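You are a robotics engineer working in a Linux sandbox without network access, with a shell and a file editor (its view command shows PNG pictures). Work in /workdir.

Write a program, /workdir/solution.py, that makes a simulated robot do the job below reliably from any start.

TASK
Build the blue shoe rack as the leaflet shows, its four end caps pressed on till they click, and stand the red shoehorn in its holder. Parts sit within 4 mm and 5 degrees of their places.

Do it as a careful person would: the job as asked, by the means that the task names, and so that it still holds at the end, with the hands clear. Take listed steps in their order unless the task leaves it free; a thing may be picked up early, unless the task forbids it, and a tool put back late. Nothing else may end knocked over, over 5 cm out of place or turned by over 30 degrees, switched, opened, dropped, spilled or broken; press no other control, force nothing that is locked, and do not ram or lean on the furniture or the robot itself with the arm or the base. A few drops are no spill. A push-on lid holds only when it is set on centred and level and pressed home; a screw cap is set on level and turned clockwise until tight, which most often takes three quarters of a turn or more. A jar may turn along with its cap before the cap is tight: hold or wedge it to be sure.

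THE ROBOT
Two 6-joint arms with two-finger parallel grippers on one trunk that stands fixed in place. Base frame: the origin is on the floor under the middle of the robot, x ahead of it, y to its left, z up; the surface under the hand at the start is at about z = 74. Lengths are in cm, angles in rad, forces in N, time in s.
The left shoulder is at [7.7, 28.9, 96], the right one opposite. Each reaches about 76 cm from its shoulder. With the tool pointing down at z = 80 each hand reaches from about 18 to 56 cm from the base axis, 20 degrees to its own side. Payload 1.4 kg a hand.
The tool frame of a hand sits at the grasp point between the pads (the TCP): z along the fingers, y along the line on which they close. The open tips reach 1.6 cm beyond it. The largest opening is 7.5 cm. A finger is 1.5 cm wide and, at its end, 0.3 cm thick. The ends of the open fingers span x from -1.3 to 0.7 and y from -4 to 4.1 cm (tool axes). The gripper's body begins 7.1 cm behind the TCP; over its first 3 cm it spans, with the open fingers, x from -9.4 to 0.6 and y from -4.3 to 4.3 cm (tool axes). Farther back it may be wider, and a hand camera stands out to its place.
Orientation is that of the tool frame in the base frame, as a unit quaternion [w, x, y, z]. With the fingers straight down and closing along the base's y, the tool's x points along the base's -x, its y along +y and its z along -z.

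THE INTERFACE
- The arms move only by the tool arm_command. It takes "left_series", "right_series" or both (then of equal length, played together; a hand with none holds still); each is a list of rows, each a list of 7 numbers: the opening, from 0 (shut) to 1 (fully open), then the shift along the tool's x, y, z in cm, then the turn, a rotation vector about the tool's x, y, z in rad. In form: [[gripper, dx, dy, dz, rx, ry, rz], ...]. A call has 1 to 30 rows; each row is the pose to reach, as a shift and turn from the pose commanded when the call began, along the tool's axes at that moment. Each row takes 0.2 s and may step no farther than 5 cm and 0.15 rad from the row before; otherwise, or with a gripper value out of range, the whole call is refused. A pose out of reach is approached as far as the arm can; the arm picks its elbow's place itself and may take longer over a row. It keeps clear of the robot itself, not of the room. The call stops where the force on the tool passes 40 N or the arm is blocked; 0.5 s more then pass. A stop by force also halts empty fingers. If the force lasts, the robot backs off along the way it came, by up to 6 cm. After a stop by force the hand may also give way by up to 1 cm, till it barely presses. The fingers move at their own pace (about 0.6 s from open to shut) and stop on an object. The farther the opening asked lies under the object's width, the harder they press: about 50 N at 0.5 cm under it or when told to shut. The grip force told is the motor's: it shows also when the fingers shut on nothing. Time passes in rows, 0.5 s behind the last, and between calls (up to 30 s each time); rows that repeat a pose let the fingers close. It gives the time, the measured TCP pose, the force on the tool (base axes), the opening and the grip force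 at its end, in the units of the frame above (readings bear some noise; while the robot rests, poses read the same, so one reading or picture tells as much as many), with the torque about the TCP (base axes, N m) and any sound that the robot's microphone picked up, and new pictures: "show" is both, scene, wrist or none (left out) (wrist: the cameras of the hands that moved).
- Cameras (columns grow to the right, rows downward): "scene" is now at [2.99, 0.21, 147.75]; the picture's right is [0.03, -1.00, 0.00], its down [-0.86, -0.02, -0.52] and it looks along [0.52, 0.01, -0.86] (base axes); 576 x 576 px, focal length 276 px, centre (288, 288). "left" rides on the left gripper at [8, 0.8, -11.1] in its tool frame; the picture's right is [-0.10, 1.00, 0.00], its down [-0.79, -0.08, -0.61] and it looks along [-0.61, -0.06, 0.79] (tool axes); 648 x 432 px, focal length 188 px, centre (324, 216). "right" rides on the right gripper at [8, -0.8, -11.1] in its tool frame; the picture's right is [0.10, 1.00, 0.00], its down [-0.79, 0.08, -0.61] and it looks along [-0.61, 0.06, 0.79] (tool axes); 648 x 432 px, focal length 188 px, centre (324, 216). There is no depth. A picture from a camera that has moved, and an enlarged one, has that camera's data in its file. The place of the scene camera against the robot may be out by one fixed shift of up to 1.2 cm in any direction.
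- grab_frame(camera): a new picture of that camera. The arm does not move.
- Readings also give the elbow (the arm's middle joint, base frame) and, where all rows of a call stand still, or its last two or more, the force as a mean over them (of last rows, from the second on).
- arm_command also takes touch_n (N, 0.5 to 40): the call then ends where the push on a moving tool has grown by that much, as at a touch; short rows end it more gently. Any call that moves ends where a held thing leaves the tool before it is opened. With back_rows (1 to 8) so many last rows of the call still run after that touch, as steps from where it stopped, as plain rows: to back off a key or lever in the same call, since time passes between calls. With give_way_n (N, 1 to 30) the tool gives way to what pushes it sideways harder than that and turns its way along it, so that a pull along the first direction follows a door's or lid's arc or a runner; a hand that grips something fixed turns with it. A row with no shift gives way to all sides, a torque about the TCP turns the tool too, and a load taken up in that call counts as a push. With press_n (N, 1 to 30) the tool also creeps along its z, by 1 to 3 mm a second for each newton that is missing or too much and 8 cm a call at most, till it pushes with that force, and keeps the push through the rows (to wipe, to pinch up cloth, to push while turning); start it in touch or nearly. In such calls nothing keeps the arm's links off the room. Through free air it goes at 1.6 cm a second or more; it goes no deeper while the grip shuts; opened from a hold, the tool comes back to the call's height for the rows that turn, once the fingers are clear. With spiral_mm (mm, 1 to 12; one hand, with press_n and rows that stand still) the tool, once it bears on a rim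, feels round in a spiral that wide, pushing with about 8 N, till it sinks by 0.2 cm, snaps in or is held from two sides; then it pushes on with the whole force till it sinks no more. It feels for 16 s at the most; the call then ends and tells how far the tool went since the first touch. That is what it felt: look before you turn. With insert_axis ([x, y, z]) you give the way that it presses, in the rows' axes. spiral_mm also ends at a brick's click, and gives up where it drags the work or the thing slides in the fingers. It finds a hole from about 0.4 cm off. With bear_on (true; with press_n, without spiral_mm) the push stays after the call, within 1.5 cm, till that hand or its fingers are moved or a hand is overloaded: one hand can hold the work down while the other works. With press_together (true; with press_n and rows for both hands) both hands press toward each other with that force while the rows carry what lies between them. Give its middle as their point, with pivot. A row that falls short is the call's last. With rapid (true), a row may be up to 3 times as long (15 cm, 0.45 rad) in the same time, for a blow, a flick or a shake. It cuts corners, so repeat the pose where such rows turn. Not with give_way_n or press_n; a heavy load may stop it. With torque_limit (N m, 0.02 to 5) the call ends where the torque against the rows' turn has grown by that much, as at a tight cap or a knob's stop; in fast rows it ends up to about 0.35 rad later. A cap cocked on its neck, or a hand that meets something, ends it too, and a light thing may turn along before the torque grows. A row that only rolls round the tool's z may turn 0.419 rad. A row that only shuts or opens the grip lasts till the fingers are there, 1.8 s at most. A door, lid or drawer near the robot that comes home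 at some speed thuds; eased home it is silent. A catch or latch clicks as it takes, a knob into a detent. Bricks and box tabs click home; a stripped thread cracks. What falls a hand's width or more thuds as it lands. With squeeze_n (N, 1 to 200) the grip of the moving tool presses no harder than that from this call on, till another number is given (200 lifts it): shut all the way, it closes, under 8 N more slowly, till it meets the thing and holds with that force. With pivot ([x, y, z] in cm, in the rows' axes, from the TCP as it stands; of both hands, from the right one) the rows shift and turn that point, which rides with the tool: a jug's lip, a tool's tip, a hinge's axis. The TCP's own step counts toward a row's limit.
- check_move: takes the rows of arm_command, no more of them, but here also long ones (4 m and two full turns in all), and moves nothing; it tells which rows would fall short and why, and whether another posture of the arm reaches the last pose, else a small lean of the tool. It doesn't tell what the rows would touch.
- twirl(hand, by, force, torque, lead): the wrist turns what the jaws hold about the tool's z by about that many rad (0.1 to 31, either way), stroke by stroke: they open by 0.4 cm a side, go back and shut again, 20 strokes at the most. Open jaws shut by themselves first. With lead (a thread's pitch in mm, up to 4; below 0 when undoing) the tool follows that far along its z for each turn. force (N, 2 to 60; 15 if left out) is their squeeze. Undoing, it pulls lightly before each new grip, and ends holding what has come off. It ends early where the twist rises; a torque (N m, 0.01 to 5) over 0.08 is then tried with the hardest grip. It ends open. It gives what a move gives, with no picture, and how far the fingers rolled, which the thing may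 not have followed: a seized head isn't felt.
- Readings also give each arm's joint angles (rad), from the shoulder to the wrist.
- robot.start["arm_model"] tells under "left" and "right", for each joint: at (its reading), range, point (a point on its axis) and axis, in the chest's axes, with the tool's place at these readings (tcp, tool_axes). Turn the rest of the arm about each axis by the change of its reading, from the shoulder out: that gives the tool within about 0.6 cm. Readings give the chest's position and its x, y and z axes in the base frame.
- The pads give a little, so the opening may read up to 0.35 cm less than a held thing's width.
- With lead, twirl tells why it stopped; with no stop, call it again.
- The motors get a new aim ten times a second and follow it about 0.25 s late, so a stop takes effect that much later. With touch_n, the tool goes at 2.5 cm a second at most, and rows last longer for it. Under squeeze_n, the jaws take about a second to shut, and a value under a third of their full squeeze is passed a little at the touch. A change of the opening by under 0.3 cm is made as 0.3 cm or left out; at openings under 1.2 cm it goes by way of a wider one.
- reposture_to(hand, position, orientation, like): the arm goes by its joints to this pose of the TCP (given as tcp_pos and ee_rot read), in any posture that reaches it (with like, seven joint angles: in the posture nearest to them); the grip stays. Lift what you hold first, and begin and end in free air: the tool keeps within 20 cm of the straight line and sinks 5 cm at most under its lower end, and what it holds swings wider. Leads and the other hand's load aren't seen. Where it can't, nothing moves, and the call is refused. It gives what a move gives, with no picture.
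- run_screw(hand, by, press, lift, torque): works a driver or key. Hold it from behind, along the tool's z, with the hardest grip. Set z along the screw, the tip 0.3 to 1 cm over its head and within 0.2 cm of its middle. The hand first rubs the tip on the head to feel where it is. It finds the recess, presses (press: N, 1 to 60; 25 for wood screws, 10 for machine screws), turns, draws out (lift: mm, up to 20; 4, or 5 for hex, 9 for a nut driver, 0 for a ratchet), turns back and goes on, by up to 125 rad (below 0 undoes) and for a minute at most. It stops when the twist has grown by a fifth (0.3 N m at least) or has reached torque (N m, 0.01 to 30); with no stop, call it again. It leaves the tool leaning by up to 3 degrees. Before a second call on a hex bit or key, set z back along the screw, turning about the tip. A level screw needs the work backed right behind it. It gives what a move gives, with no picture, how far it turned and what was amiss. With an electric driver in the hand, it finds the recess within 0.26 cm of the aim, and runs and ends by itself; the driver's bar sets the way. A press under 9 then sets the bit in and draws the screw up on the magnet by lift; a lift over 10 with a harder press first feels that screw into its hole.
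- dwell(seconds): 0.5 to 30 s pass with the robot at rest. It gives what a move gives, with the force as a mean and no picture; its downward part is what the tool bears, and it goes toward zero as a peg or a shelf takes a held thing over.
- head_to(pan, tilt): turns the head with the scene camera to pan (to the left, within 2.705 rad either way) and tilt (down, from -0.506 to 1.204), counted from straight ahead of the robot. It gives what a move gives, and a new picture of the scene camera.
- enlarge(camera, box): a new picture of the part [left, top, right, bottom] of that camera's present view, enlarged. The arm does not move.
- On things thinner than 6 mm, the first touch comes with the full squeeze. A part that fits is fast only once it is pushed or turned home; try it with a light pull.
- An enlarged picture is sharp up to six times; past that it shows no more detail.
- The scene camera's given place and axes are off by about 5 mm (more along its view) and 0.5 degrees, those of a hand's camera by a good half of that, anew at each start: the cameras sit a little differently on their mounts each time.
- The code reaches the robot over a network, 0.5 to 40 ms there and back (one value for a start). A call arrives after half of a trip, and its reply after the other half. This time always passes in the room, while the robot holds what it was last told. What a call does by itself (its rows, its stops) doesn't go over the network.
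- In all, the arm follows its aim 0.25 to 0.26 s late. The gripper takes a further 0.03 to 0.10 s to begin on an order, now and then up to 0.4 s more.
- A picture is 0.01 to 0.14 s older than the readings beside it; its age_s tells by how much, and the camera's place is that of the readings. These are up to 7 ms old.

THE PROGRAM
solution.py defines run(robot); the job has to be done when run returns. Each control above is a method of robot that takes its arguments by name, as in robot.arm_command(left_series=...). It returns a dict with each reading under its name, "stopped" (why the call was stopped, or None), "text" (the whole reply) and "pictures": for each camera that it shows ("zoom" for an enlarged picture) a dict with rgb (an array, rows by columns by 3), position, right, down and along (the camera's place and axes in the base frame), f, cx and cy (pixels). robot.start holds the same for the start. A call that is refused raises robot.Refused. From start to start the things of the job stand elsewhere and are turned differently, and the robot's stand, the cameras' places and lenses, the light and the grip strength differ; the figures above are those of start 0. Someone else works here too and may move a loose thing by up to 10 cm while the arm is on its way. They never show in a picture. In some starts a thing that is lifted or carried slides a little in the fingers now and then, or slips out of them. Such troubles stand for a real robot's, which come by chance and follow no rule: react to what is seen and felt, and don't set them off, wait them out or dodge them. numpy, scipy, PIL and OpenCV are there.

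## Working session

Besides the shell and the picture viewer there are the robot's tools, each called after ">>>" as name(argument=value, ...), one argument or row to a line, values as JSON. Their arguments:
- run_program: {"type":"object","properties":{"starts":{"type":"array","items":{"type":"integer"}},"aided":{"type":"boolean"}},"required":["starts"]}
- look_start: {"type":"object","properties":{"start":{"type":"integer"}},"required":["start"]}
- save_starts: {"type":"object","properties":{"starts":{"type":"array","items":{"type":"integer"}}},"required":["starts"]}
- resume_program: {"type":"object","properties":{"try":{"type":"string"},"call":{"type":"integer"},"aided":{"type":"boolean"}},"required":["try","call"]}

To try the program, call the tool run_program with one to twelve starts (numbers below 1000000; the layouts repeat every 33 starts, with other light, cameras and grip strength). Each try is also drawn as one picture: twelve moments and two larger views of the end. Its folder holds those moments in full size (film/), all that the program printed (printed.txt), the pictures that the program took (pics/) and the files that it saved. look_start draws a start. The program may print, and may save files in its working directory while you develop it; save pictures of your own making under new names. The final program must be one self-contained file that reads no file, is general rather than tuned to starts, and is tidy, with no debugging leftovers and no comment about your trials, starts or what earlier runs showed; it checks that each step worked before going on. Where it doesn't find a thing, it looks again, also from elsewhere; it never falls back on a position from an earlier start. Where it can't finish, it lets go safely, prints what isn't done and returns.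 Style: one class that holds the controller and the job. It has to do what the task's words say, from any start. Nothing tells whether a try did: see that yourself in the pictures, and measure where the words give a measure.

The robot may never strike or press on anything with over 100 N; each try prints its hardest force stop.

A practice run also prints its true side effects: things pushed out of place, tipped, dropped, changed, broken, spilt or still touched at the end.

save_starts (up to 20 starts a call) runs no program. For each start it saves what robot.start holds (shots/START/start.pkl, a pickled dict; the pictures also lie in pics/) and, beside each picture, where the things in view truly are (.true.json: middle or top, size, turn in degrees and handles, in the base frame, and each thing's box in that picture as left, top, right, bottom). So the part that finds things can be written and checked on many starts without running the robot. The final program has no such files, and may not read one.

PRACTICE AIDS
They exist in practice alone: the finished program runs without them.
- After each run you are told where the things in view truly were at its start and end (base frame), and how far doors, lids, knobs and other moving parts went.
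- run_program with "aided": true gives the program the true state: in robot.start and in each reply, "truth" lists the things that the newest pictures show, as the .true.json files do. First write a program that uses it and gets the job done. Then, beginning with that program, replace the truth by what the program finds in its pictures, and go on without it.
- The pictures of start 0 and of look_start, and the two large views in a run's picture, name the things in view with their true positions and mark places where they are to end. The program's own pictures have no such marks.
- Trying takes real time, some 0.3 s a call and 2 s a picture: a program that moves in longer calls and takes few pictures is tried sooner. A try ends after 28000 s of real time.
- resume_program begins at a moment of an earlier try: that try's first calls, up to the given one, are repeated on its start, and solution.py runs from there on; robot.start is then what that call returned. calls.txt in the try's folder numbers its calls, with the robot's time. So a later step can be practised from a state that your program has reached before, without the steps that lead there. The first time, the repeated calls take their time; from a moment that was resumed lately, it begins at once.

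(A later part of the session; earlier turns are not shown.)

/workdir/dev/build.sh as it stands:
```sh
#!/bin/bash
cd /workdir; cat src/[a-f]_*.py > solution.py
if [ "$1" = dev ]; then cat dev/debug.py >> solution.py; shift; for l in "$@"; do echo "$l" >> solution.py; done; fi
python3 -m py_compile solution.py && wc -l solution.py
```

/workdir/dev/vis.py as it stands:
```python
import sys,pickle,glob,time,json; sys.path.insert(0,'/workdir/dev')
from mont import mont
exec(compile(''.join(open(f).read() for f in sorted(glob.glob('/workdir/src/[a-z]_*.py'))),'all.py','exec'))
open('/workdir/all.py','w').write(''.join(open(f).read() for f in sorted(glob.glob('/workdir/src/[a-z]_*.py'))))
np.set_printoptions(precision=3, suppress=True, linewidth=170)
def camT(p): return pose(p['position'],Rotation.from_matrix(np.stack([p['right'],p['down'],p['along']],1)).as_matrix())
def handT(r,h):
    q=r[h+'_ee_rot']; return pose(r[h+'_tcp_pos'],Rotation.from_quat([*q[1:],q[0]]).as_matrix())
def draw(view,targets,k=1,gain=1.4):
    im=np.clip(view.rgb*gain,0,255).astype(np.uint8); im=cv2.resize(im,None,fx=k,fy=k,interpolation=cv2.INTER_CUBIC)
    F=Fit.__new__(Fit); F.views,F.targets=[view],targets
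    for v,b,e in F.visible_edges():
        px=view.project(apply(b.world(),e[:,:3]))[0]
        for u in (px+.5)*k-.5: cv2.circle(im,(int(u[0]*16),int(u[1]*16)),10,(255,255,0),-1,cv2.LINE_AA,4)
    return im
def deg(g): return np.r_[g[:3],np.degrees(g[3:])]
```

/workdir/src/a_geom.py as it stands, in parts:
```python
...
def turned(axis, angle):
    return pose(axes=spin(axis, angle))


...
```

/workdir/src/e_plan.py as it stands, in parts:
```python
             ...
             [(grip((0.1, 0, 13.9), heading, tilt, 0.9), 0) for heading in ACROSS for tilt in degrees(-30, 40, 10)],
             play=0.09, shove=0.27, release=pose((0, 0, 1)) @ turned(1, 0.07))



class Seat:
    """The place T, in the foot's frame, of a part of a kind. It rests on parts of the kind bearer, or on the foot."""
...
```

```bash
cd /workdir && sed -n 250,313p src/f_job.py; nproc; free -g
```

```text
        for point in ((55, -28), (58, -5), (50, 15), (35, -35), (32, 20), (68, -35), (68, 5)):
            if not self.loose(kind):
                arm = self.arms[point[1] < 0]
                self.discover(kind, count, self.overlook(arm, np.array(point, float)), arm)

    @staticmethod
    def need(condition, otherwise):
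        if not condition:
            raise Setback(otherwise)

    # ------------------------------------------------------------ planning

    def plans(self, part, goals, imagined=(), without=()):
        """For each goal pose, the cheapest way for one arm to take the part there with one grip."""
        kind, best = part.kind, [Plan(np.inf, None, part, None, goal) for goal in goals]
        for arm in self.arms:
            room = self.room(arm, [part, *without], imagined)
            costs, tools = room.stances(arm, kind, part.world(), kind.opening)
            costs = costs + kind.costs
            for k, goal in enumerate(goals if np.isfinite(costs).any() else ()):
                total = costs + room.stances(arm, kind, goal, kind.slack, costs < costs.min() + 8)[0]
                if total.min() < best[k].cost:
                    best[k] = Plan(total.min(), arm, part, inv(part.world()) @ tools[total.argmin()], goal)
        return best

    def handiness(self, part, imagined=(), without=()):
        """The least cost at which an arm could take hold of the part."""
        kind, rooms = part.kind, {arm: self.room(arm, [part, *without], imagined) for arm in self.arms}
        return min((room.stances(arm, kind, part.world(), kind.opening)[0] + kind.costs).min() for arm, room in rooms.items())

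    def free_spots(self, part, imagined, count):
        """Poses in which the part could lie on the table with room round it, the handiest first."""
        yaws = [0.0] if part.kind is CAPS else degrees(0, 340, 20)
        x, y, yaw = (grid.ravel() for grid in np.meshgrid(np.arange(25, 62, 2.0), np.arange(-48, 40, 2.0), yaws))
        spots = flat(x, y, TABLE, yaw) @ part.kind.rests[0]
        points = apply(spots, part.shape.balls[:, :3])
        room = Room([body for body in self.things if body is not part] + self.scenery + list(imagined))
        space = (room.distance(points) - part.shape.balls[:, 3]).min(1)
        ranks = np.hypot(x - 34, y + 28) / 10 + np.maximum(6 - space, 0)
        ranks[(space < 1.8) | (points[..., 0].min(1) < 24)] = np.inf
        chosen = []
        while len(chosen) < count and np.isfinite(ranks.min()):
            k = ranks.argmin()
            chosen.append(spots[k])
            ranks[(np.hypot(x - x[k], y - y[k]) < 7) & (yaw == yaw[k])] = np.inf
        return chosen

    def stopover(self, part, goals, imagined=()):
        """The cheapest way to lay the part on the table so that it can go on to one of the goals from there."""
        best, least = None, np.inf
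        for plan in sorted(self.plans(part, self.free_spots(part, imagined, 60)), key=lambda plan: plan.cost):
            if plan.cost < least:
                ghost = Body(plan.goal, part.shape, kind=part.kind)
                cost = plan.cost + min(onward.cost for onward in self.plans(ghost, goals, imagined, [part]))
                if cost < least - 0.5:
                    best, least = plan, cost
        return least, best

    # ------------------------------------------------------------ handling

    def landmarks(self, part):
        root = part.lineage()[-1]
        return [root] if part.kind is RAILS and root is self.tray else [part, root]

2
               total        used        free      shared  buff/cache   available
Mem:               3           0           3           0           0           3
Swap:              0           0           0
```

```bash
cd /workdir && python3 - <<'P'
s=open('src/e_plan.py').read()
s=s.replace("turned(1, 0.07))\n\n\n\nclass Seat","turned(1, 0.07))\n\n\nclass Seat")
open('src/e_plan.py','w').write(s)
P
dev/build.sh dev; cat dev/load.py dev/ed.py dev/o.py; ls runs | tail -12
```

```text
1781 solution.py
from vis import *
import types
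_m=types.ModuleType('<run_path>'); _m.__dict__.update(globals()); _m._shared=lambda n: globals()[n]; sys.modules['<run_path>']=_m
def load(run,n):
    d=pickle.load(open('%s/o%03d.pkl'%(glob.glob('/workdir/runs/%s*'%run)[0],n),'rb'))
    d['views']=[View(dict(p,rgb=cv2.imdecode(p['rgb'],1)),c,s,b) for p,c,s,b in d['views']]
    return d
def sub(f,a,b,n=1):
    f={'A':'a_geom','B':'b_shapes','C':'c_fit','D':'d_kin','F':'e_find','P':'e_plan','J':'f_job'}.get(f,f)
    f='/workdir/src/%s.py'%f if '/' not in f else f
    s=open(f).read(); assert a in s,(f,a); assert n!=1 or s.count(a)==1,('ambiguous',a); open(f,'w').write(s.replace(a,b))
def between(f,a,b,new):
    f='/workdir/src/%s.py'%{'A':'a_geom','B':'b_shapes','C':'c_fit','D':'d_kin','F':'e_find','P':'e_plan','J':'f_job'}[f]
    s=open(f).read(); i=s.index(a); j=s.index(b,i); open(f,'w').write(s[:i]+new+s[j:])
import sys,cv2,glob,numpy as np
sys.path.insert(0,'/workdir/dev'); from mont import mont
d=glob.glob('/workdir/runs/%s*'%sys.argv[1])[0]
ims=[cv2.imread('%s/o%03d.jpg'%(d,int(n)))[...,::-1] for n in sys.argv[2:]]
w=max(i.shape[1] for i in ims); cols=max(1,min(len(ims),1900//w))
mont(ims,cols,size=min(1,1750/w) if cols==1 else None)
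009_start8
009_start9
010_start8
011_start8
012_start8
013_start8
014_start8
015_start4
015_start8
016_start4
017_start4
018_start4
```

>>> run_program(
  starts=[0,1,4,8,6,2],
  aided=true,
)

```text
start 0: the program ran to its end; ended at 119 s after 72 calls; force stops 0; side effects: none; picture: runs/019_start0/film.png
truly, at the start (base frame, cm): blue rack foot middle [46.1, 0.9, 75.8], turned -179.0 degrees; steel rail middle [42.1, 42.0, 76.0], turned -7.0 degrees; steel rail middle [41.7, 38.9, 76.0], turned -7.0 degrees; steel rail middle [41.3, 35.8, 76.0], turned -7.0 degrees; steel rail middle [40.9, 32.7, 76.0], turned -7.0 degrees; steel rail middle [40.5, 29.7, 76.0], turned -7.0 degrees; steel rail middle [40.1, 26.6, 76.0], turned -7.0 degrees; steel rail middle [39.7, 23.5, 76.0], turned -7.0 degrees; steel rail middle [39.3, 20.4, 76.0], turned -7.0 degrees; grey rack post middle [48.4, -30.4, 84.1], turned -93.0 degrees; grey rack post middle [53.1, -30.6, 84.1], turned -93.0 degrees; grey rack post middle [57.8, -30.9, 84.1], turned -93.0 degrees; grey rack post middle [62.5, -31.1, 84.1], turned -93.0 degrees; blue side frame middle [50.1, -15.8, 75.3], turned -92.0 degrees; blue side frame middle [65.4, -23.2, 75.3], turned -98.0 degrees; red shoehorn middle [43.7, -30.6, 82.1], turned -93.0 degrees
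truly, at the end (base frame, cm): blue rack foot middle [46.1, 0.9, 75.8], turned -179.0 degrees; steel rail middle [42.1, 42.0, 76.0], turned -7.0 degrees; steel rail middle [41.7, 38.9, 76.0], turned -7.0 degrees; steel rail middle [41.3, 35.8, 76.0], turned -7.0 degrees; steel rail middle [40.9, 32.7, 76.0], turned -7.0 degrees; steel rail middle [40.5, 29.7, 76.0], turned -7.0 degrees; steel rail middle [40.1, 26.6, 76.0], turned -7.0 degrees; steel rail middle [39.7, 23.5, 76.0], turned -7.0 degrees; steel rail middle [39.3, 20.4, 76.0], turned -7.0 degrees; grey rack post middle [48.4, -30.4, 84.1], turned -93.0 degrees; grey rack post middle [53.1, -30.6, 84.1], turned -93.0 degrees; grey rack post middle [57.8, -30.9, 84.1], turned -93.0 degrees; grey rack post middle [62.5, -31.1, 84.1], turned -93.0 degrees; blue side frame middle [25.2, -27.8, 75.3], turned 0.0 degrees; blue side frame middle [65.4, -23.2, 75.3], turned -98.0 degrees; red shoehorn middle [43.7, -30.6, 82.1], turned -93.0 degrees
Setback: the foot cannot be brought within reach
Setback: the foot cannot be brought within reach
Setback: the foot cannot be brought within reach
Not finished: the foot cannot be brought within reach. Not done: lower rails, posts, side frames, end caps, upper rails, shoehorn.

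start 1: the program ran to its end; ended at 1138 s after 709 calls; force stops 0; side effects: none; picture: runs/019_start1/film.png
truly, at the start (base frame, cm): blue rack foot middle [56.3, -7.3, 75.8], turned -89.0 degrees; steel rail middle [55.6, 38.1, 76.0], turned -8.0 degrees; steel rail middle [55.2, 35.0, 76.0], turned -8.0 degrees; steel rail middle [54.8, 31.9, 76.0], turned -8.0 degrees; steel rail middle [54.3, 28.9, 76.0], turned -8.0 degrees; steel rail middle [53.9, 25.8, 76.0], turned -8.0 degrees; steel rail middle [53.5, 22.7, 76.0], turned -8.0 degrees; steel rail middle [53.1, 19.6, 76.0], turned -8.0 degrees; steel rail middle [52.7, 16.6, 76.0], turned -8.0 degrees; grey rack post middle [48.9, -45.2, 84.1], turned -93.0 degrees; grey rack post middle [53.5, -45.5, 84.1], turned -93.0 degrees; grey rack post middle [58.2, -45.8, 84.1], turned -93.0 degrees; grey rack post middle [62.9, -46.0, 84.1], turned -93.0 degrees; blue side frame middle [52.6, -27.0, 75.3], turned -94.0 degrees; blue side frame middle [28.1, -19.7, 75.3], turned -10.0 degrees; red shoehorn middle [44.1, -45.5, 82.1], turned -93.0 degrees
truly, at the end (base frame, cm): blue rack foot middle [42.8, -0.1, 75.8], turned -28.0 degrees; steel rail middle [55.6, 37.9, 76.0], turned -8.0 degrees; steel rail middle [39.1, -4.9, 76.9], turned -28.0 degrees; steel rail middle [55.1, 31.7, 76.0], turned -7.0 degrees; steel rail middle [43.0, 2.1, 76.9], turned -28.0 degrees; steel rail middle [41.0, -1.4, 76.9], turned -28.0 degrees; steel rail middle [44.8, 5.6, 76.9], turned -28.0 degrees; steel rail middle [53.1, 19.5, 76.0], turned -8.0 degrees; steel rail middle [52.7, 16.5, 76.0], turned -8.0 degrees; grey rack post middle [58.5, 2.6, 84.3], turned -75.0 degrees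; grey rack post middle [34.7, 15.4, 84.3], turned -58.0 degrees; grey rack post middle [49.1, -14.7, 84.3], turned -118.0 degrees; grey rack post middle [25.4, -1.9, 84.3], turned 1.0 degrees; blue side frame middle [53.8, -6.0, 91.1], turned 152.0 degrees; blue side frame middle [30.1, 6.8, 91.1], turned -28.0 degrees; red shoehorn middle [44.2, -44.6, 82.1], turned -93.0 degrees
Setback: the left arm was stopped on its way
Setback: the rail slipped out of the fingers
Setback: the end cap and its seat are not to be seen
Setback: the end cap does not sit
Setback: the end cap is not where it was
Not finished: the end cap is not where it was. Not done: end caps, upper rails, shoehorn.

start 4: the program ran to its end; ended at 1428 s after 855 calls; force stops 0; side effects: none; picture: runs/019_start4/film.png
truly, at the start (base frame, cm): blue rack foot middle [42.8, 6.9, 75.8], turned -95.0 degrees; steel rail middle [43.7, 51.1, 76.0], turned 10.0 degrees; steel rail middle [44.2, 48.1, 76.0], turned 10.0 degrees; steel rail middle [44.7, 45.0, 76.0], turned 10.0 degrees; steel rail middle [45.3, 41.9, 76.0], turned 10.0 degrees; steel rail middle [45.8, 38.9, 76.0], turned 10.0 degrees; steel rail middle [46.3, 35.8, 76.0], turned 10.0 degrees; steel rail middle [46.9, 32.8, 76.0], turned 10.0 degrees; steel rail middle [47.4, 29.7, 76.0], turned 10.0 degrees; grey rack post middle [50.4, -25.6, 84.1], turned -81.0 degrees; grey rack post middle [55.1, -24.9, 84.1], turned -81.0 degrees; grey rack post middle [59.7, -24.2, 84.1], turned -81.0 degrees; grey rack post middle [64.4, -23.5, 84.1], turned -81.0 degrees; blue side frame middle [61.5, -39.2, 75.3], turned -76.0 degrees; blue side frame middle [56.1, -16.7, 75.3], turned 95.0 degrees; red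 shoehorn middle [45.9, -26.8, 82.1], turned -81.0 degrees
truly, at the end (base frame, cm): blue rack foot middle [38.5, 0.5, 75.8], turned -49.0 degrees; steel rail middle [33.3, -2.7, 91.7], turned -49.0 degrees; steel rail middle [39.5, 2.4, 91.7], turned -49.0 degrees; steel rail middle [39.3, 2.6, 76.9], turned -49.0 degrees; steel rail middle [42.5, 5.0, 91.7], turned -49.0 degrees; steel rail middle [33.3, -2.6, 76.9], turned -49.0 degrees; steel rail middle [36.4, -0.2, 76.9], turned -49.0 degrees; steel rail middle [42.5, 5.0, 76.9], turned -49.0 degrees; steel rail middle [36.4, -0.2, 91.7], turned -49.0 degrees; grey rack post middle [36.5, 17.8, 84.3], turned -81.0 degrees; grey rack post middle [54.1, -2.7, 84.3], turned -61.0 degrees; grey rack post middle [21.6, 5.1, 84.3], turned -93.0 degrees; grey rack post middle [39.2, -15.4, 84.3], turned -141.0 degrees; blue side frame middle [29.0, 11.5, 91.1], turned -49.0 degrees; blue side frame middle [46.6, -9.1, 91.1], turned 131.0 degrees; red shoehorn middle [45.3, -13.7, 82.3], turned -49.0 degrees
Setback: the shoehorn is not where it was

start 8: the program ran to its end; ended at 1480 s after 876 calls; force stops 1, the hardest at 40 N; side effects: none; picture: runs/019_start8/film.png
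truly, at the start (base frame, cm): blue rack foot middle [55.9, 8.8, 75.8], turned -88.0 degrees; steel rail middle [49.0, 52.3, 76.0], turned -5.0 degrees; steel rail middle [48.7, 49.2, 76.0], turned -5.0 degrees; steel rail middle [48.5, 46.1, 76.0], turned -5.0 degrees; steel rail middle [48.2, 43.0, 76.0], turned -5.0 degrees; steel rail middle [48.0, 40.0, 76.0], turned -5.0 degrees; steel rail middle [47.7, 36.9, 76.0], turned -5.0 degrees; steel rail middle [47.5, 33.8, 76.0], turned -5.0 degrees; steel rail middle [47.2, 30.7, 76.0], turned -5.0 degrees; grey rack post middle [59.2, -25.6, 84.1], turned -85.0 degrees; grey rack post middle [63.9, -25.2, 84.1], turned -85.0 degrees; grey rack post middle [68.5, -24.7, 84.1], turned -85.0 degrees; grey rack post middle [73.2, -24.3, 84.1], turned -85.0 degrees; blue side frame middle [50.2, -10.7, 75.3], turned -88.0 degrees; blue side frame middle [50.9, -15.6, 75.3], turned 92.0 degrees; red shoehorn middle [54.6, -26.5, 82.1], turned -85.0 degrees
truly, at the end (base frame, cm): blue rack foot middle [38.9, 3.9, 75.8], turned -58.0 degrees; steel rail middle [36.7, 3.6, 91.7], turned -58.0 degrees; steel rail middle [36.7, 3.6, 76.9], turned -58.0 degrees; steel rail middle [40.1, 5.7, 76.9], turned -58.0 degrees; steel rail middle [43.4, 8.0, 76.9], turned -58.0 degrees; steel rail middle [33.3, 1.5, 76.9], turned -58.0 degrees; steel rail middle [43.4, 8.0, 91.7], turned -58.0 degrees; steel rail middle [40.1, 5.8, 91.7], turned -57.0 degrees; steel rail middle [33.3, 1.4, 91.7], turned -58.0 degrees; grey rack post middle [53.9, -1.4, 84.3], turned -101.0 degrees; grey rack post middle [22.8, 10.8, 84.3], turned 0.0 degrees; grey rack post middle [37.3, -11.9, 84.3], turned -32.0 degrees; blue side frame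 middle [31.1, 16.2, 91.1], turned -57.0 degrees; blue side frame middle [45.6, -6.7, 91.1], turned 122.0 degrees; red shoehorn middle [54.6, -26.5, 82.1], turned -85.0 degrees; blue end cap middle [37.3, -11.9, 93.5], turned -159.0 degrees
Setback: the end cap and its seat are not to be seen
Setback: the shoehorn is not where it was
Setback: the shoehorn is not where it was
Setback: the shoehorn is not where it was
Not finished: the shoehorn is not where it was. Not done: shoehorn.

start 6: the program ran to its end; ended at 1432 s after 844 calls; force stops 1, the hardest at 41 N; side effects: none; picture: runs/019_start6/film.png
truly, at the start (base frame, cm): blue rack foot middle [50.9, 3.0, 75.8], turned -102.0 degrees; steel rail middle [46.7, 48.0, 76.0], turned -6.0 degrees; steel rail middle [46.4, 44.9, 76.0], turned -6.0 degrees; steel rail middle [46.0, 41.8, 76.0], turned -6.0 degrees; steel rail middle [45.7, 38.8, 76.0], turned -6.0 degrees; steel rail middle [45.4, 35.7, 76.0], turned -6.0 degrees; steel rail middle [45.0, 32.6, 76.0], turned -6.0 degrees; steel rail middle [44.7, 29.5, 76.0], turned -6.0 degrees; steel rail middle [44.4, 26.4, 76.0], turned -6.0 degrees; grey rack post middle [37.3, -32.6, 84.1], turned -93.0 degrees; grey rack post middle [42.0, -32.9, 84.1], turned -93.0 degrees; grey rack post middle [46.7, -33.2, 84.1], turned -93.0 degrees; grey rack post middle [51.4, -33.4, 84.1], turned -93.0 degrees; blue side frame middle [33.3, -6.4, 75.3], turned -180.0 degrees; blue side frame middle [53.5, -23.2, 75.3], turned 102.0 degrees; red shoehorn middle [32.6, -32.8, 82.1], turned -93.0 degrees
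truly, at the end (base frame, cm): blue rack foot middle [39.9, -5.3, 75.8], turned -49.0 degrees; steel rail middle [34.8, -8.5, 91.7], turned -49.0 degrees; steel rail middle [43.9, -0.7, 76.9], turned -49.0 degrees; steel rail middle [40.8, -3.3, 76.9], turned -49.0 degrees; steel rail middle [34.7, -8.5, 76.9], turned -49.0 degrees; steel rail middle [37.8, -6.0, 76.9], turned -49.0 degrees; steel rail middle [43.8, -0.7, 91.7], turned -49.0 degrees; steel rail middle [40.8, -3.3, 91.7], turned -49.0 degrees; steel rail middle [37.8, -5.9, 91.7], turned -49.0 degrees; grey rack post middle [55.5, -8.3, 84.3], turned -78.0 degrees; grey rack post middle [37.7, 12.0, 84.3], turned -61.0 degrees; grey rack post middle [40.8, -21.2, 84.3], turned -149.0 degrees; grey rack post middle [23.0, -0.9, 84.3], turned -149.0 degrees; blue side frame middle [30.4, 5.6, 91.1], turned -49.0 degrees; blue side frame middle [48.1, -14.8, 91.1], turned 131.0 degrees; red shoehorn middle [32.6, -32.9, 82.1], turned -93.0 degrees
Setback: the foot is not where it was
Setback: the shoehorn is not where it was
Setback: the shoehorn is not where it was
Setback: the shoehorn is not where it was
Not finished: the shoehorn is not where it was. Not done: shoehorn.

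start 2: the program ran to its end; ended at 58 s after 44 calls; force stops 0; side effects: none; picture: runs/019_start2/film.png
truly, at the start (base frame, cm): blue rack foot middle [41.6, -4.2, 75.8], turned 99.0 degrees; steel rail middle [48.3, 41.2, 76.0], turned 3.0 degrees; steel rail middle [48.5, 38.1, 76.0], turned 3.0 degrees; steel rail middle [48.6, 35.0, 76.0], turned 3.0 degrees; steel rail middle [48.8, 31.9, 76.0], turned 3.0 degrees; steel rail middle [48.9, 28.9, 76.0], turned 3.0 degrees; steel rail middle [49.1, 25.8, 76.0], turned 3.0 degrees; steel rail middle [49.3, 22.7, 76.0], turned 3.0 degrees; steel rail middle [49.4, 19.6, 76.0], turned 3.0 degrees; grey rack post middle [46.2, -40.5, 84.1], turned -87.0 degrees; grey rack post middle [50.9, -40.3, 84.1], turned -87.0 degrees; grey rack post middle [55.6, -40.0, 84.1], turned -87.0 degrees; grey rack post middle [60.3, -39.8, 84.1], turned -87.0 degrees; blue side frame middle [60.0, -7.8, 75.3], turned -178.0 degrees; blue side frame middle [53.7, -23.6, 75.3], turned 93.0 degrees; red shoehorn middle [41.6, -41.2, 82.1], turned -87.0 degrees
truly, at the end (base frame, cm): blue rack foot middle [41.6, -4.2, 75.8], turned 99.0 degrees; steel rail middle [48.3, 41.2, 76.0], turned 3.0 degrees; steel rail middle [48.5, 38.1, 76.0], turned 3.0 degrees; steel rail middle [48.6, 35.0, 76.0], turned 3.0 degrees; steel rail middle [48.8, 31.9, 76.0], turned 3.0 degrees; steel rail middle [48.9, 28.9, 76.0], turned 3.0 degrees; steel rail middle [49.1, 25.8, 76.0], turned 3.0 degrees; steel rail middle [49.3, 22.7, 76.0], turned 3.0 degrees; steel rail middle [49.4, 19.6, 76.0], turned 3.0 degrees; grey rack post middle [46.2, -40.5, 84.1], turned -87.0 degrees; grey rack post middle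 [50.9, -40.3, 84.1], turned -87.0 degrees; grey rack post middle [55.6, -40.0, 84.1], turned -87.0 degrees; grey rack post middle [60.3, -39.8, 84.1], turned -87.0 degrees; blue side frame middle [60.0, -7.8, 75.3], turned -178.0 degrees; blue side frame middle [53.7, -23.6, 75.3], turned 93.0 degrees; red shoehorn middle [41.6, -41.2, 82.1], turned -87.0 degrees
Setback: the foot cannot be brought within reach
Setback: the foot cannot be brought within reach
Setback: the foot cannot be brought within reach
Not finished: the foot cannot be brought within reach. Not done: lower rails, posts, side frames, end caps, upper rails, shoehorn.
```

View /workdir/runs/019_start4/film.png

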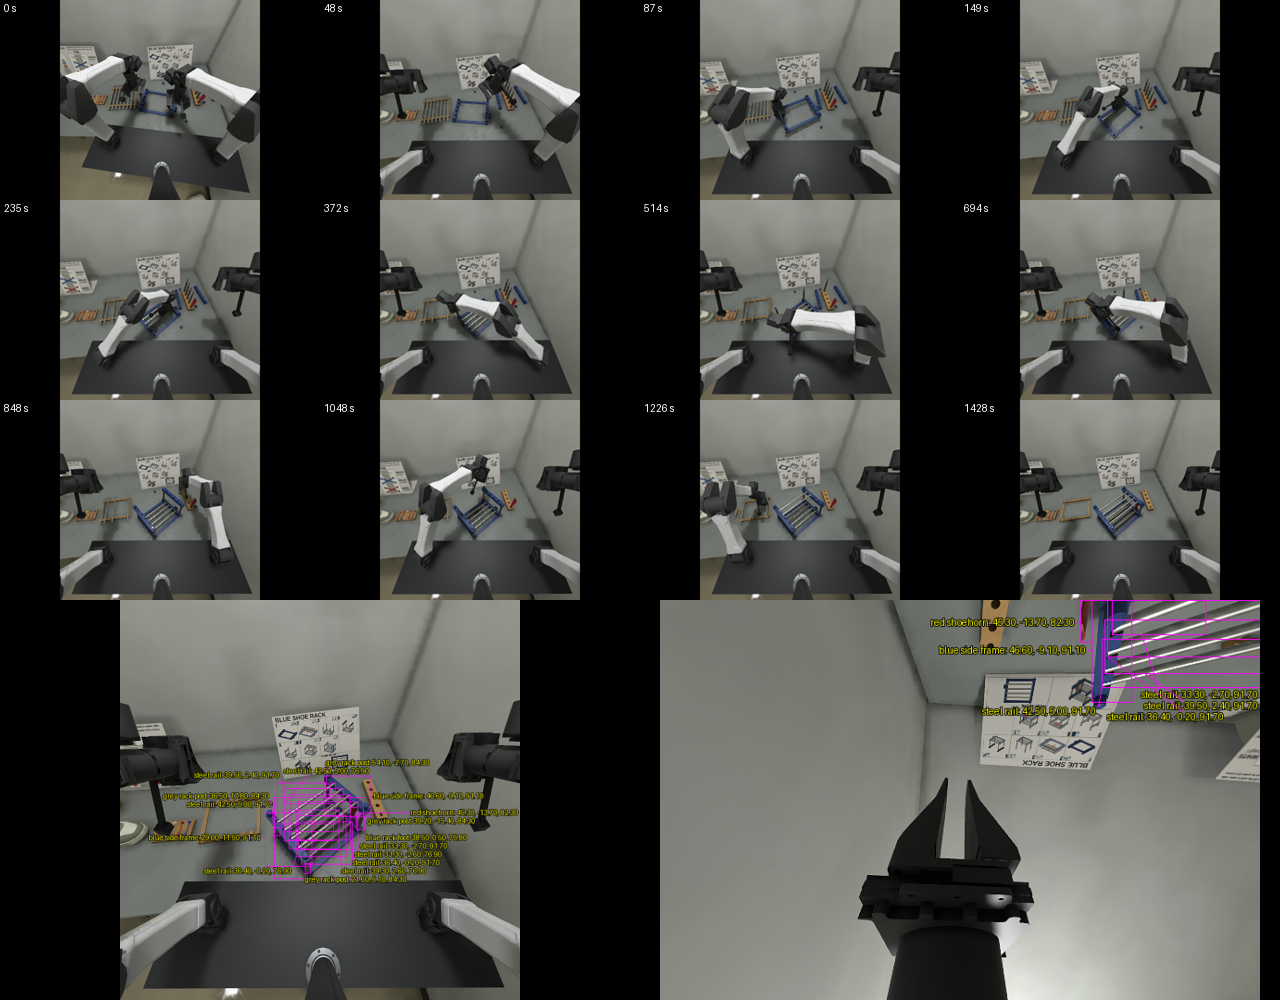

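```bash
cd /workdir
for s in 4; do grep -E "fit_part|LOWER|Setback|FAIL|Trace|cmd|press|make_way|shift|end calls" runs/019_start$s/log.txt | grep -v checkpoint | cut -c1-230; done
```

```text
   11  shift Plan(0.0 left FOOT@(44.8 20.9 76.5|h-5 t0 l0) ->(38.0 1.0 74.0|-50)) c29
   12 fit_part rail(0.0 6.0 2.9|0) c50
   13   LOWER rail from [-0.08  0.03  0.38 -0.1   0.01  0.33] got 1.17 of 1.3 trail [ 0.03 -0.01  0.13] F [ 1.4 -1.7  0.9] -> [-0.1  0.2  1.8]
   14 fit_part rail(0.0 2.0 2.9|0) c85
   15   LOWER rail from [-0.03  0.09  0.3  -0.03  0.09  0.18] got 1.31 of 1.3 trail [ 0.02  0.03 -0.  ] F [ 1.5 -1.4  1. ] -> [-6.8  5.3  3. ]
   15 fit_part rail(0.0 -2.0 2.9|0) c116
   18   LOWER rail from [ 0.05 -0.04  0.44  0.03 -0.06  0.51] got 1.28 of 1.3 trail [-0.04 -0.15  0.02] F [ 0.1 -0.4  1.4] -> [0.  0.2 2.3]
   21 fit_part rail(0.0 -6.0 2.9|0) c149
   26   LOWER rail from [-0.02 -0.02  0.29  0.   -0.    0.32] got 1.14 of 1.3 trail [ 0.04 -0.06  0.15] F [-4.9  5.2  0.4] -> [-1.9  1.9  1.5]
   28 make_way  c180
   28 fit_part post(-13.5 9.8 0.8|0) c180
   32   LOWER post from [-0.    0.    0.13] got 2.33 of 2.8 trail [0.02 0.06 0.47] F [4.2 9.8 0.8] -> [-0.4  0.6  1.3]
   32 fit_part post(13.5 9.8 0.8|0) c229
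   33   LOWER post from [-0.06 -0.03  0.41] got 0.01 of 2.8 trail [-0.04 -0.04  0.41] F [4.4 3.1 1.9] -> [3.7 2.3 6.3]
   34   LOWER post from [0.01 0.05 0.38] got 2.73 of 2.8 trail [ 0.   -0.03  0.07] F [6.4 4.  1.2] -> [6.6 4.7 3.2]
   34 fit_part post(-13.5 -9.8 0.8|0) c291
   40   LOWER post from [-0.01  0.06  0.36] got 2.63 of 2.8 trail [-0.13  0.01  0.17] F [-0.7  1.7  1.6] -> [-0.4 -1.7  2.1]
   43 fit_part post(13.5 -9.8 0.8|0) c328
   46   LOWER post from [ 0.05 -0.01  0.41] got 2.77 of 2.8 trail [ 0.01 -0.06  0.03] F [-0.2  1.6  2.3] -> [-1.3 -0.2  1.5]
   47 fit_part side frame(-13.5 0.0 15.8|180) c387
   55   LOWER side frame from [ 0.    0.02  0.34  0.03 -0.01  0.38] got 3.62 of 4.1 trail [0.02 0.09 0.48] F [0.8 4.9 0.4] -> [0.6 0.  1.5]
   60 fit_part side frame(13.5 0.0 15.8|0) c431
   62   LOWER side frame from [0.01 0.08 0.49 0.   0.09 0.54] got 3.95 of 4.1 trail [0.01 0.01 0.16] F [4.6 2.9 1.2] -> [-0.1  0.1 -0.7]
   64 fit_part end cap(-13.5 9.8 18.4|0) c480
   64   obs#95 FAIL CAP 0.55/169 moved 0.00 
   72   LOWER end cap from [0.05 0.02 0.36] got 1.13 of 1.5 trail [ 0.03 -0.08  0.37] F [ 4.9 -2.8  1.3] -> [-0.5  0.2  2.5]
   72   cmd 3 {} at [36.54 18.33 94.43] lag [ 0.01  0.09 -0.35] F [0. 1. 2.] w 1.94 None | 
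   72   cmd 3 {} at [36.53 18.38 94.19] lag [ 0.03  0.13 -0.51] F [ 3.  -0.2 10.1] w 1.94 None | 
   72   cmd 3 {} at [36.88 18.4  94.08] lag [-0.29  0.17 -0.8 ] F [-2.5  0.9 13.7] w 1.94 None | 
   72   cmd 3 {} at [36.6  18.39 93.93] lag [-0.29  0.22 -1.03] F [-1.5  0.7 21.7] w 1.94 None | heard: snap
   72   cmd 3 {} at [36.56 18.47 93.71] lag [-0.34  0.2  -1.19] F [-0.9  0.2 23.8] w 1.94 None | 
   72   cmd 3 {} at [36.37 18.46 93.43] lag [-0.22  0.2  -1.31] F [-2.5  1.9 27.3] w 1.94 None | 
   72   cmd 3 {} at [36.44 18.45 93.36] lag [-0.2   0.2  -1.64] F [-1.9  0.2 34.7] w 1.94 None | 
   72   cmd 6 {} at [36.7  18.25 94.08] lag [-0.15  0.16 -0.53] F [ 1.4 -0.6 10. ] w 1.94 None | 
   72  press left  => False
   77 fit_part end cap(13.5 9.8 18.4|0) c519
   88   LOWER end cap from [-0.05 -0.03  0.11] got 1.31 of 1.5 trail [0.04 0.16 0.18] F [8.1 3.7 1.6] -> [7.8 3.  2.6]
   88   cmd 3 {} at [53.89 -3.01 94.61] lag [-0.11 -0.26 -0.35] F [7.7 1.7 3.8] w 1.94 None | 
   88   cmd 3 {} at [53.98 -3.11 94.52] lag [-0.32 -0.42 -0.67] F [7.  3.1 6. ] w 1.94 None | 
   88   cmd 3 {} at [53.86 -3.07 94.45] lag [-0.43 -0.7  -1.01] F [-7.8 -2.9  2.7] w 1.94 None | 
   88   cmd 3 {} at [54.06 -3.15 94.36] lag [-0.79 -0.91 -1.32] F [2.5 0.9 9.1] w 1.94 None | 
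   88   cmd 3 {} at [53.87 -3.18 94.29] lag [-0.94 -1.13 -1.66] F [ 2.8  1.8 10.4] w 1.94 None | 
   88   cmd 3 {} at [54.05 -3.24 94.21] lag [-1.35 -1.31 -1.98] F [ 3.9  1.4 13. ] w 1.94 None | 
   88   cmd 3 {} at [53.99 -3.31 94.14] lag [-1.66 -1.44 -2.32] F [-5.4 -1.7 10.6] w 1.94 None | 
   88   cmd 3 {} at [53.7  -3.21 94.02] lag [-1.73 -1.69 -2.61] F [ 2.   0.5 15.6] w 1.94 None | heard: snap
   88   cmd 3 {} at [53.72 -3.29 93.86] lag [-1.9  -1.82 -2.85] F [-4.  -2.5 16.4] w 1.94 None | 
   88   cmd 3 {} at [53.64 -3.22 93.74] lag [-1.97 -2.05 -3.13] F [-2.  -0.7 20.1] w 1.94 None | 
   88   cmd 3 {} at [53.65 -3.24 93.52] lag [-2.08 -2.23 -3.32] F [-0.3 -1.1 22.9] w 1.94 None | 
   88   cmd 11 {} at [53.91 -2.89 94.39] lag [-0.14 -0.36 -0.67] F [-9.1 -3.1 -0.5] w 1.94 None | 
   88  press right  => False
   88 fit_part end cap(-13.5 -9.8 18.4|0) c575
   97   LOWER end cap from [-0.12  0.01  0.31] got 1.35 of 1.5 trail [-0.12  0.12  0.15] F [3.2 3.9 1.5] -> [0.4 2.6 4.2]
   97   cmd 3 {} at [21.42  5.39 94.89] lag [ 0.08 -0.13 -0.38] F [2.1 2.6 5.9] w 1.9 None | 
   97   cmd 3 {} at [21.3   5.52 94.75] lag [ 0.28 -0.39 -0.65] F [-0.5 -0.9 10.9] w 1.9 None | 
   97   cmd 3 {} at [21.35  5.57 94.68] lag [ 0.44 -0.73 -1.  ] F [-0.9 -3.3 13.1] w 1.9 None | 
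   97   cmd 3 {} at [21.56  5.43 94.53] lag [ 0.43 -0.96 -1.26] F [-1.  -2.2 16.2] w 1.9 None | heard: snap
   97   cmd 3 {} at [21.42  5.42 94.41] lag [ 0.62 -1.25 -1.56] F [-0.1 -2.2 22.1] w 1.9 None | 
   97   cmd 3 {} at [21.33  5.28 94.17] lag [ 0.86 -1.43 -1.74] F [-0.5 -1.6 24.9] w 1.9 None | 
   97   cmd 3 {} at [21.29  5.28 93.9 ] lag [ 1.13 -1.64 -1.88] F [ 0.1 -2.  24.6] w 1.9 None | 
   97   cmd 3 {} at [21.46  5.36 93.78] lag [ 1.24 -1.94 -2.17] F [ 1.2  1.9 33.6] w 1.9 None | 
   97   cmd 8 {} at [21.45  5.67 94.66] lag [ 0.04 -0.4  -0.68] F [ 1.3  2.  13.3] w 1.9 None | 
   97  press right  => False
  101 fit_part end cap(13.5 -9.8 18.4|0) c616
  109   LOWER end cap from [-0.01 -0.06  0.2 ] got 1.29 of 1.5 trail [ 0.27 -0.28  0.19] F [ 2.5 -3.3  2.1] -> [ 2.5 -5.4  2.8]
  109   cmd 3 {} at [ 39.78 -14.66  94.04] lag [-0.14  0.13 -0.32] F [ 1.7 -5.   6.3] w 1.94 None | 
  109   cmd 3 {} at [ 39.79 -14.69  94.02] lag [-0.3   0.29 -0.69] F [-0.4 -0.4  4.7] w 1.94 None | 
  109   cmd 3 {} at [ 39.75 -14.75  93.93] lag [-0.46  0.55 -0.99] F [ 1.4 -1.6  7.3] w 1.94 None | 
  109   cmd 3 {} at [ 39.86 -14.75  93.9 ] lag [-0.75  0.82 -1.35] F [-4.9  6.9  4.2] w 1.94 None | 
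  109   cmd 3 {} at [ 39.76 -14.78  93.83] lag [-0.94  1.15 -1.67] F [-0.3  0.2 10. ] w 1.94 None | 
  109   cmd 3 {} at [ 39.92 -14.72  93.76] lag [-1.34  1.44 -1.99] F [-0.9 -0.4 11.7] w 1.94 None | 
  109   cmd 3 {} at [ 39.92 -14.68  93.69] lag [-1.72  1.72 -2.3 ] F [-1.2  0.8 11.2] w 1.94 None | 
  109   cmd 3 {} at [ 39.81 -14.69  93.64] lag [-2.02  2.04 -2.64] F [ 0.9 -2.3 13. ] w 1.94 None | 
  109   cmd 3 {} at [ 39.73 -14.6   93.55] lag [-2.28  2.27 -2.93] F [-2.6  4.3 11. ] w 1.94 None | 
  109   cmd 3 {} at [ 39.65 -14.51  93.38] lag [-2.49  2.45 -3.15] F [-3.7  3.6 12.2] w 1.94 None | heard: snap
  109   cmd 3 {} at [ 39.61 -14.51  93.32] lag [-2.69  2.64 -3.48] F [-3.4  3.6 14.8] w 1.94 None | 
  109   cmd 12 {} at [ 39.73 -14.61  93.88] lag [-0.1   0.07 -0.36] F [-0.4 -1.5  4.2] w 1.94 None | 
  109  press left  => False
  109 fit_part rail(0.0 6.0 17.8|0) c666
  115   LOWER rail from [-0.05 -0.06  0.34  0.03  0.    0.37] got 0.97 of 1.3 trail [ 0.12 -0.1   0.32] F [ 5.1 -5.4  0.2] -> [-1.2 -0.7  0.6]
  115 fit_part rail(0.0 2.0 17.8|0) c698
  117   LOWER rail from [-0.1   0.01  0.3  -0.07  0.04  0.22] got 1.06 of 1.3 trail [ 0.06 -0.03  0.24] F [ 5.1 -3.1  0.5] -> [-1.2 -0.3  2. ]
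  121 fit_part rail(0.0 -2.0 17.8|0) c734
  123   LOWER rail from [-0.02 -0.04  0.29  0.04  0.01  0.26] got 1.00 of 1.3 trail [ 0.04 -0.    0.29] F [ 1.8 -2.2  0.9] -> [-0.5 -0.5  2.5]
  124 fit_part rail(0.0 -6.0 17.8|0) c767
  132   LOWER rail from [-0.04 -0.03  0.2   0.    0.    0.13] got 1.29 of 1.3 trail [0.04 0.13 0.01] F [ 3.4 -3.4  1.2] -> [-1.6  0.6  0. ]
  136 fit_part shoehorn(15.8 -4.0 0.8|0) c803
  137   obs#136 FAIL HORN 0.56/125 STAND 0.99/222 moved 0.00  | HORN err [-0.23 -0.03 -0.02]
  137   !! Setback the shoehorn is not where it was
  137  !! Setback the shoehorn is not where it was
  138 fit_part shoehorn(15.8 -4.0 0.8|0) c814
  138   obs#141 FAIL HORN 0.53/129 STAND 0.99/177 moved 0.00  | HORN err [-0.34 -0.01 -0.02]
  153   LOWER shoehorn from [-0.01  0.06  0.18] got 1.26 of 1.8 trail [-0.15 -0.04  0.54] F [7.7 3.  1. ] -> [ 4.   2.  10.8]
  159 end calls 855
```

```bash
cd /workdir && for s in 0 1 2 4 6 8; do echo $s $(ls -l --time-style=+%H:%M runs/019_start$s | awk '{print $6}' | sort | sed -n '2p;$p'); done; du -sh runs; df -h . | tail -1; ls runs/019_start4 | grep -v -E "^o[0-9]|^ck"; for s in 1; do grep -E "fit_part|LOWER|Setback|FAIL|Trace|cmd|press|make_way|shift|end calls|review" runs/019_start$s/log.txt | grep -v checkpoint | cut -c1-200; done
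```

```text
0 00:00 15:45
1 00:00 16:19
2 00:00 15:43
4 00:00 16:29
6 00:00 16:28
8 00:00 16:33
2.1G	runs
/dev/vda        252G  3.6G   78G   5% /
calls.txt
film
film.png
log.txt
pics
printed.txt
solution.py
   10  shift Plan(0.4 right FOOT@(55.3 -20.3 76.5|h1 t20 l0) ->(41.0 0.0 74.0|-29)) c29
   11 fit_part rail(0.0 -6.0 2.9|0) c47
   16   LOWER rail from [-0.06 -0.06  0.37 -0.06 -0.05  0.25] got 1.29 of 1.3 trail [ 0.08 -0.07  0.02] F [-3.7  3.2  1.6] -> [-1.5  0.2  1.9]
   16 fit_part rail(0.0 -2.0 2.9|0) c81
   17   cmd 24 {} at [54.83 31.59 86.46] lag [ -7.51 -25.38  -3.82] F [ 1.4  0.  -0.7] w 0.0 stopped in row 9 (left hand): the held thing left the tool; the commanded pose is now the measured one | st
   17   !! Setback the left arm was stopped on its way
   17  !! Setback the left arm was stopped on its way
   17 review  c90
   18 fit_part rail(0.0 -2.0 2.9|0) c101
   18   !! Setback the rail slipped out of the fingers
   18  !! Setback the rail slipped out of the fingers
   18 review  c103
   20 fit_part rail(0.0 -2.0 2.9|0) c114
   21   LOWER rail from [ 0.05  0.01  0.34  0.05 -0.01  0.39] got 1.28 of 1.3 trail [-0.01  0.04  0.02] F [-0.2 -0.5  1.8] -> [-3.2  1.9  3.3]
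   22 fit_part rail(0.0 2.0 2.9|0) c150
   25   LOWER rail from [ 0.   -0.07  0.41  0.02 -0.05  0.38] got 1.22 of 1.3 trail [ 0.05 -0.05  0.08] F [-2.6  1.5  1. ] -> [0.  0.5 2.2]
   25 fit_part rail(0.0 6.0 2.9|0) c180
   27   LOWER rail from [ 0.01  0.08  0.38 -0.03  0.01  0.33] got 1.27 of 1.3 trail [-0.02  0.03  0.03] F [-3.1  2.4  1.3] -> [-1.  -0.4  2. ]
   30 make_way  c209
   30 fit_part post(13.5 9.8 0.8|0) c209
   34   LOWER post from [ 0.02 -0.04  0.4 ] got 2.69 of 2.8 trail [0.03 0.02 0.12] F [1.9 1.4 2.1] -> [3.  3.5 6.9]
   34 fit_part post(-13.5 9.8 0.8|0) c251
   40   LOWER post from [0.04 0.03 0.34] got 0.01 of 2.8 trail [0.06 0.06 0.41] F [3.5 7.5 1.7] -> [0.5 2.  1.2]
   42   LOWER post from [-0.   -0.02  0.27] got 2.46 of 2.8 trail [0.06 0.01 0.35] F [4.7 7.8 0.6] -> [-0.1  2.5  0.8]
   45 fit_part post(13.5 -9.8 0.8|0) c298
   48   LOWER post from [ 0.04 -0.01  0.41] got 2.77 of 2.8 trail [0.03 0.06 0.03] F [0.5 0.6 3. ] -> [-0.1  0.1  2.4]
   49 fit_part post(-13.5 -9.8 0.8|0) c333
   55   LOWER post from [ 0.05 -0.01  0.35] got 2.74 of 2.8 trail [-0.02  0.08  0.06] F [-0.4 -0.3  2. ] -> [ 0.  -0.8  3. ]
   58 review  c371
   59 fit_part side frame(13.5 0.0 15.8|0) c382
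   68  shift Plan(0.0 right FRAME@(51.6 -27.4 76.2|h-5 t0 l0) ->(35.0 -30.0 74.0|0)) c382
   70   LOWER side frame from [-0.01 -0.03  0.23 -0.01 -0.03  0.15] got 4.10 of 4.1 trail [-0.01  0.03 -0.01] F [8.2 4.  2. ] -> [8.9 4.  2.1]
   71 fit_part side frame(-13.5 0.0 15.8|180) c446
   80   LOWER side frame from [-0.02 -0.11  0.34 -0.05 -0.09  0.46] got 3.84 of 4.1 trail [0.   0.07 0.26] F [1.4 3.7 0.8] -> [0.6 0.5 0.8]
   85 review  c488
   86 fit_part end cap(13.5 9.8 18.4|0) c497
   87   obs#111 FAIL CAP 0.42/135 moved 0.00 
   93   obs#113 FAIL FOOT 0.88/341 CAP 0.54/351 POST 0.00/0 moved 0.00 0.00 
   98   obs#114 FAIL FOOT 0.89/343 CAP 0.55/353 POST 0.00/0 moved 0.00 0.00 
   98   !! Setback the end cap and its seat are not to be seen
   98  !! Setback the end cap and its seat are not to be seen
   98 review  c526
   99 fit_part end cap(13.5 9.8 18.4|0) c534
  114   LOWER end cap from [-15.92 -18.58   1.29] got -0.19 of 1.5 trail [ 3.16 -6.07  7.38] F [-3.7 -1.3 -1.5] -> [2.9 3.2 0.7]
  127   LOWER end cap from [-16.51 -21.11  -0.49] got 1.58 of 1.5 trail [ 2.62 -8.31  6.05] F [-5.6 -2.4 -2.6] -> [-1.9 -1.3 -0.7]
  127   cmd 8 {} at [ 48.   -26.77  97.27] lag [-5.89  7.87 -3.38] F [-6.7  0.4 -2.4] w 1.92 None | 
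  127   cmd 8 {} at [ 39.17 -22.58  97.76] lag [-3.6  11.75 -4.72] F [4.  0.9 0.7] w 1.92 None | right hand out of reach, approached as far as the arm can: row 6 (row 6: joint 4 at its end (1 is at th
  127   cmd 5 {} at [ 38.99 -22.65  97.59] lag [-6.03 14.77 -6.14] F [4.6 1.4 1.2] w 1.92 None | right hand out of reach, approached as far as the arm can: row 1 (row 1: joint 4 at its end (1 is at th
  127   cmd 5 {} at [ 38.37 -22.77  97.22] lag [-8.83 16.34 -7.07] F [5.1 0.6 0.2] w 1.92 None | right hand out of reach, approached as far as the arm can: row 1 (row 1: joint 4, 6 at its end (1 is at
  127   cmd 4 {} at [ 38.03 -22.93  97.03] lag [-11.26  17.74  -7.55] F [4.6 2.2 2. ] w 1.92 None | right hand out of reach, approached as far as the arm can: row 1 (row 1: joint 4, 6 at its end (1 is
  127   cmd 4 {} at [ 37.88 -23.13  96.9 ] lag [-13.38  19.22  -7.64] F [4.4 1.1 1.1] w 1.92 None | right hand out of reach, approached as far as the arm can: row 1 (row 1: joint 4, 6 at its end (1 is
  127   cmd 4 {} at [ 37.63 -23.38  96.84] lag [-15.    20.88  -7.53] F [4.5 1.3 0.6] w 1.92 None | right hand out of reach, approached as far as the arm can: row 1 (row 1: joint 4, 6 at its end (1 is
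  127   cmd 4 {} at [ 37.65 -23.55  96.83] lag [-16.56  22.58  -7.3 ] F [4.5 2.9 2. ] w 1.92 None | right hand out of reach, approached as far as the arm can: row 1 (row 1: joint 4, 6 at its end (1 is
  127   cmd 4 {} at [ 37.51 -23.75  96.87] lag [-17.68  24.45  -7.07] F [3.9 3.2 1.4] w 1.92 None | right hand out of reach, approached as far as the arm can: row 1 (row 1: joint 4, 6 at its end (1 is
  127   cmd 4 {} at [ 37.55 -23.93  96.87] lag [-18.71  26.38  -6.81] F [-4.4 -1.2 -1.7] w 1.92 None | right hand out of reach, approached as far as the arm can: row 1 (row 1: joint 4, 6 at its end (1
  127   cmd 4 {} at [ 37.57 -24.1   96.85] lag [-19.5   28.35  -6.58] F [ 1.2  1.  -0.6] w 1.92 None | right hand out of reach, approached as far as the arm can: row 1 (row 1: joint 4, 6 at its end (1
  127   cmd 24 {} at [ 37.44 -24.27  96.76] lag [-18.54  26.4   -6.65] F [5.1 2.7 0.4] w 1.92 None | right hand out of reach, approached as far as the arm can: row 1 (row 1: joint 4, 6 at its end (1 i
  127   cmd 24 {} at [ 39.36 -21.2   97.1 ] lag [-17.98  19.97  -7.89] F [-5.6 -0.8 -2.2] w 1.92 None | 
  127   cmd 24 {} at [ 41.02 -17.37  98.43] lag [-16.2   13.74 -10.08] F [-4.1 -0.8 -1. ] w 1.92 None | 
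  128   cmd 24 {} at [ 42.52 -13.8  101.1 ] lag [-13.37   8.65 -13.02] F [-4.7 -1.1 -2.5] w 1.92 None | 
  128   cmd 24 {} at [ 44.38 -10.65 105.25] lag [-10.04   4.33 -16.08] F [-6.9 -1.6 -3.9] w 1.92 None | 
  128   cmd 24 {} at [ 46.63  -9.29 107.36] lag [ -6.28   0.56 -14.66] F [-9.2 -1.1 -6.5] w 1.92 None | right hand out of reach, approached as far as the arm can: row 11 (row 11: joint 4 at its end (1
  128   cmd 24 {} at [ 46.91  -9.19 107.49] lag [ -4.42  -8.45 -10.53] F [-9.3 -0.1 -7.3] w 1.92 None | right hand out of reach, approached as far as the arm can: row 2 (row 2: joint 4 at its end (1 i
  128   cmd 4 {} at [ 47.72  -9.62 106.74] lag [-5.56 -9.17 -9.67] F [-9.   0.5 -6.3] w 1.92 None | 
  128  press right  => False
  132  obs#130 FAIL FOOT 0.81/1407 CAP 0.17/534 POST 0.00/0 moved 0.00 0.00 
  132  !! Setback the end cap does not sit
  132 review  c693
  133 fit_part end cap(13.5 9.8 18.4|0) c703
  133   obs#137 FAIL CAP 0.11/153 FOOT 0.86/447 moved 0.00 
  133   !! Setback the end cap is not where it was
  133  !! Setback the end cap is not where it was
  133 end calls 709
```

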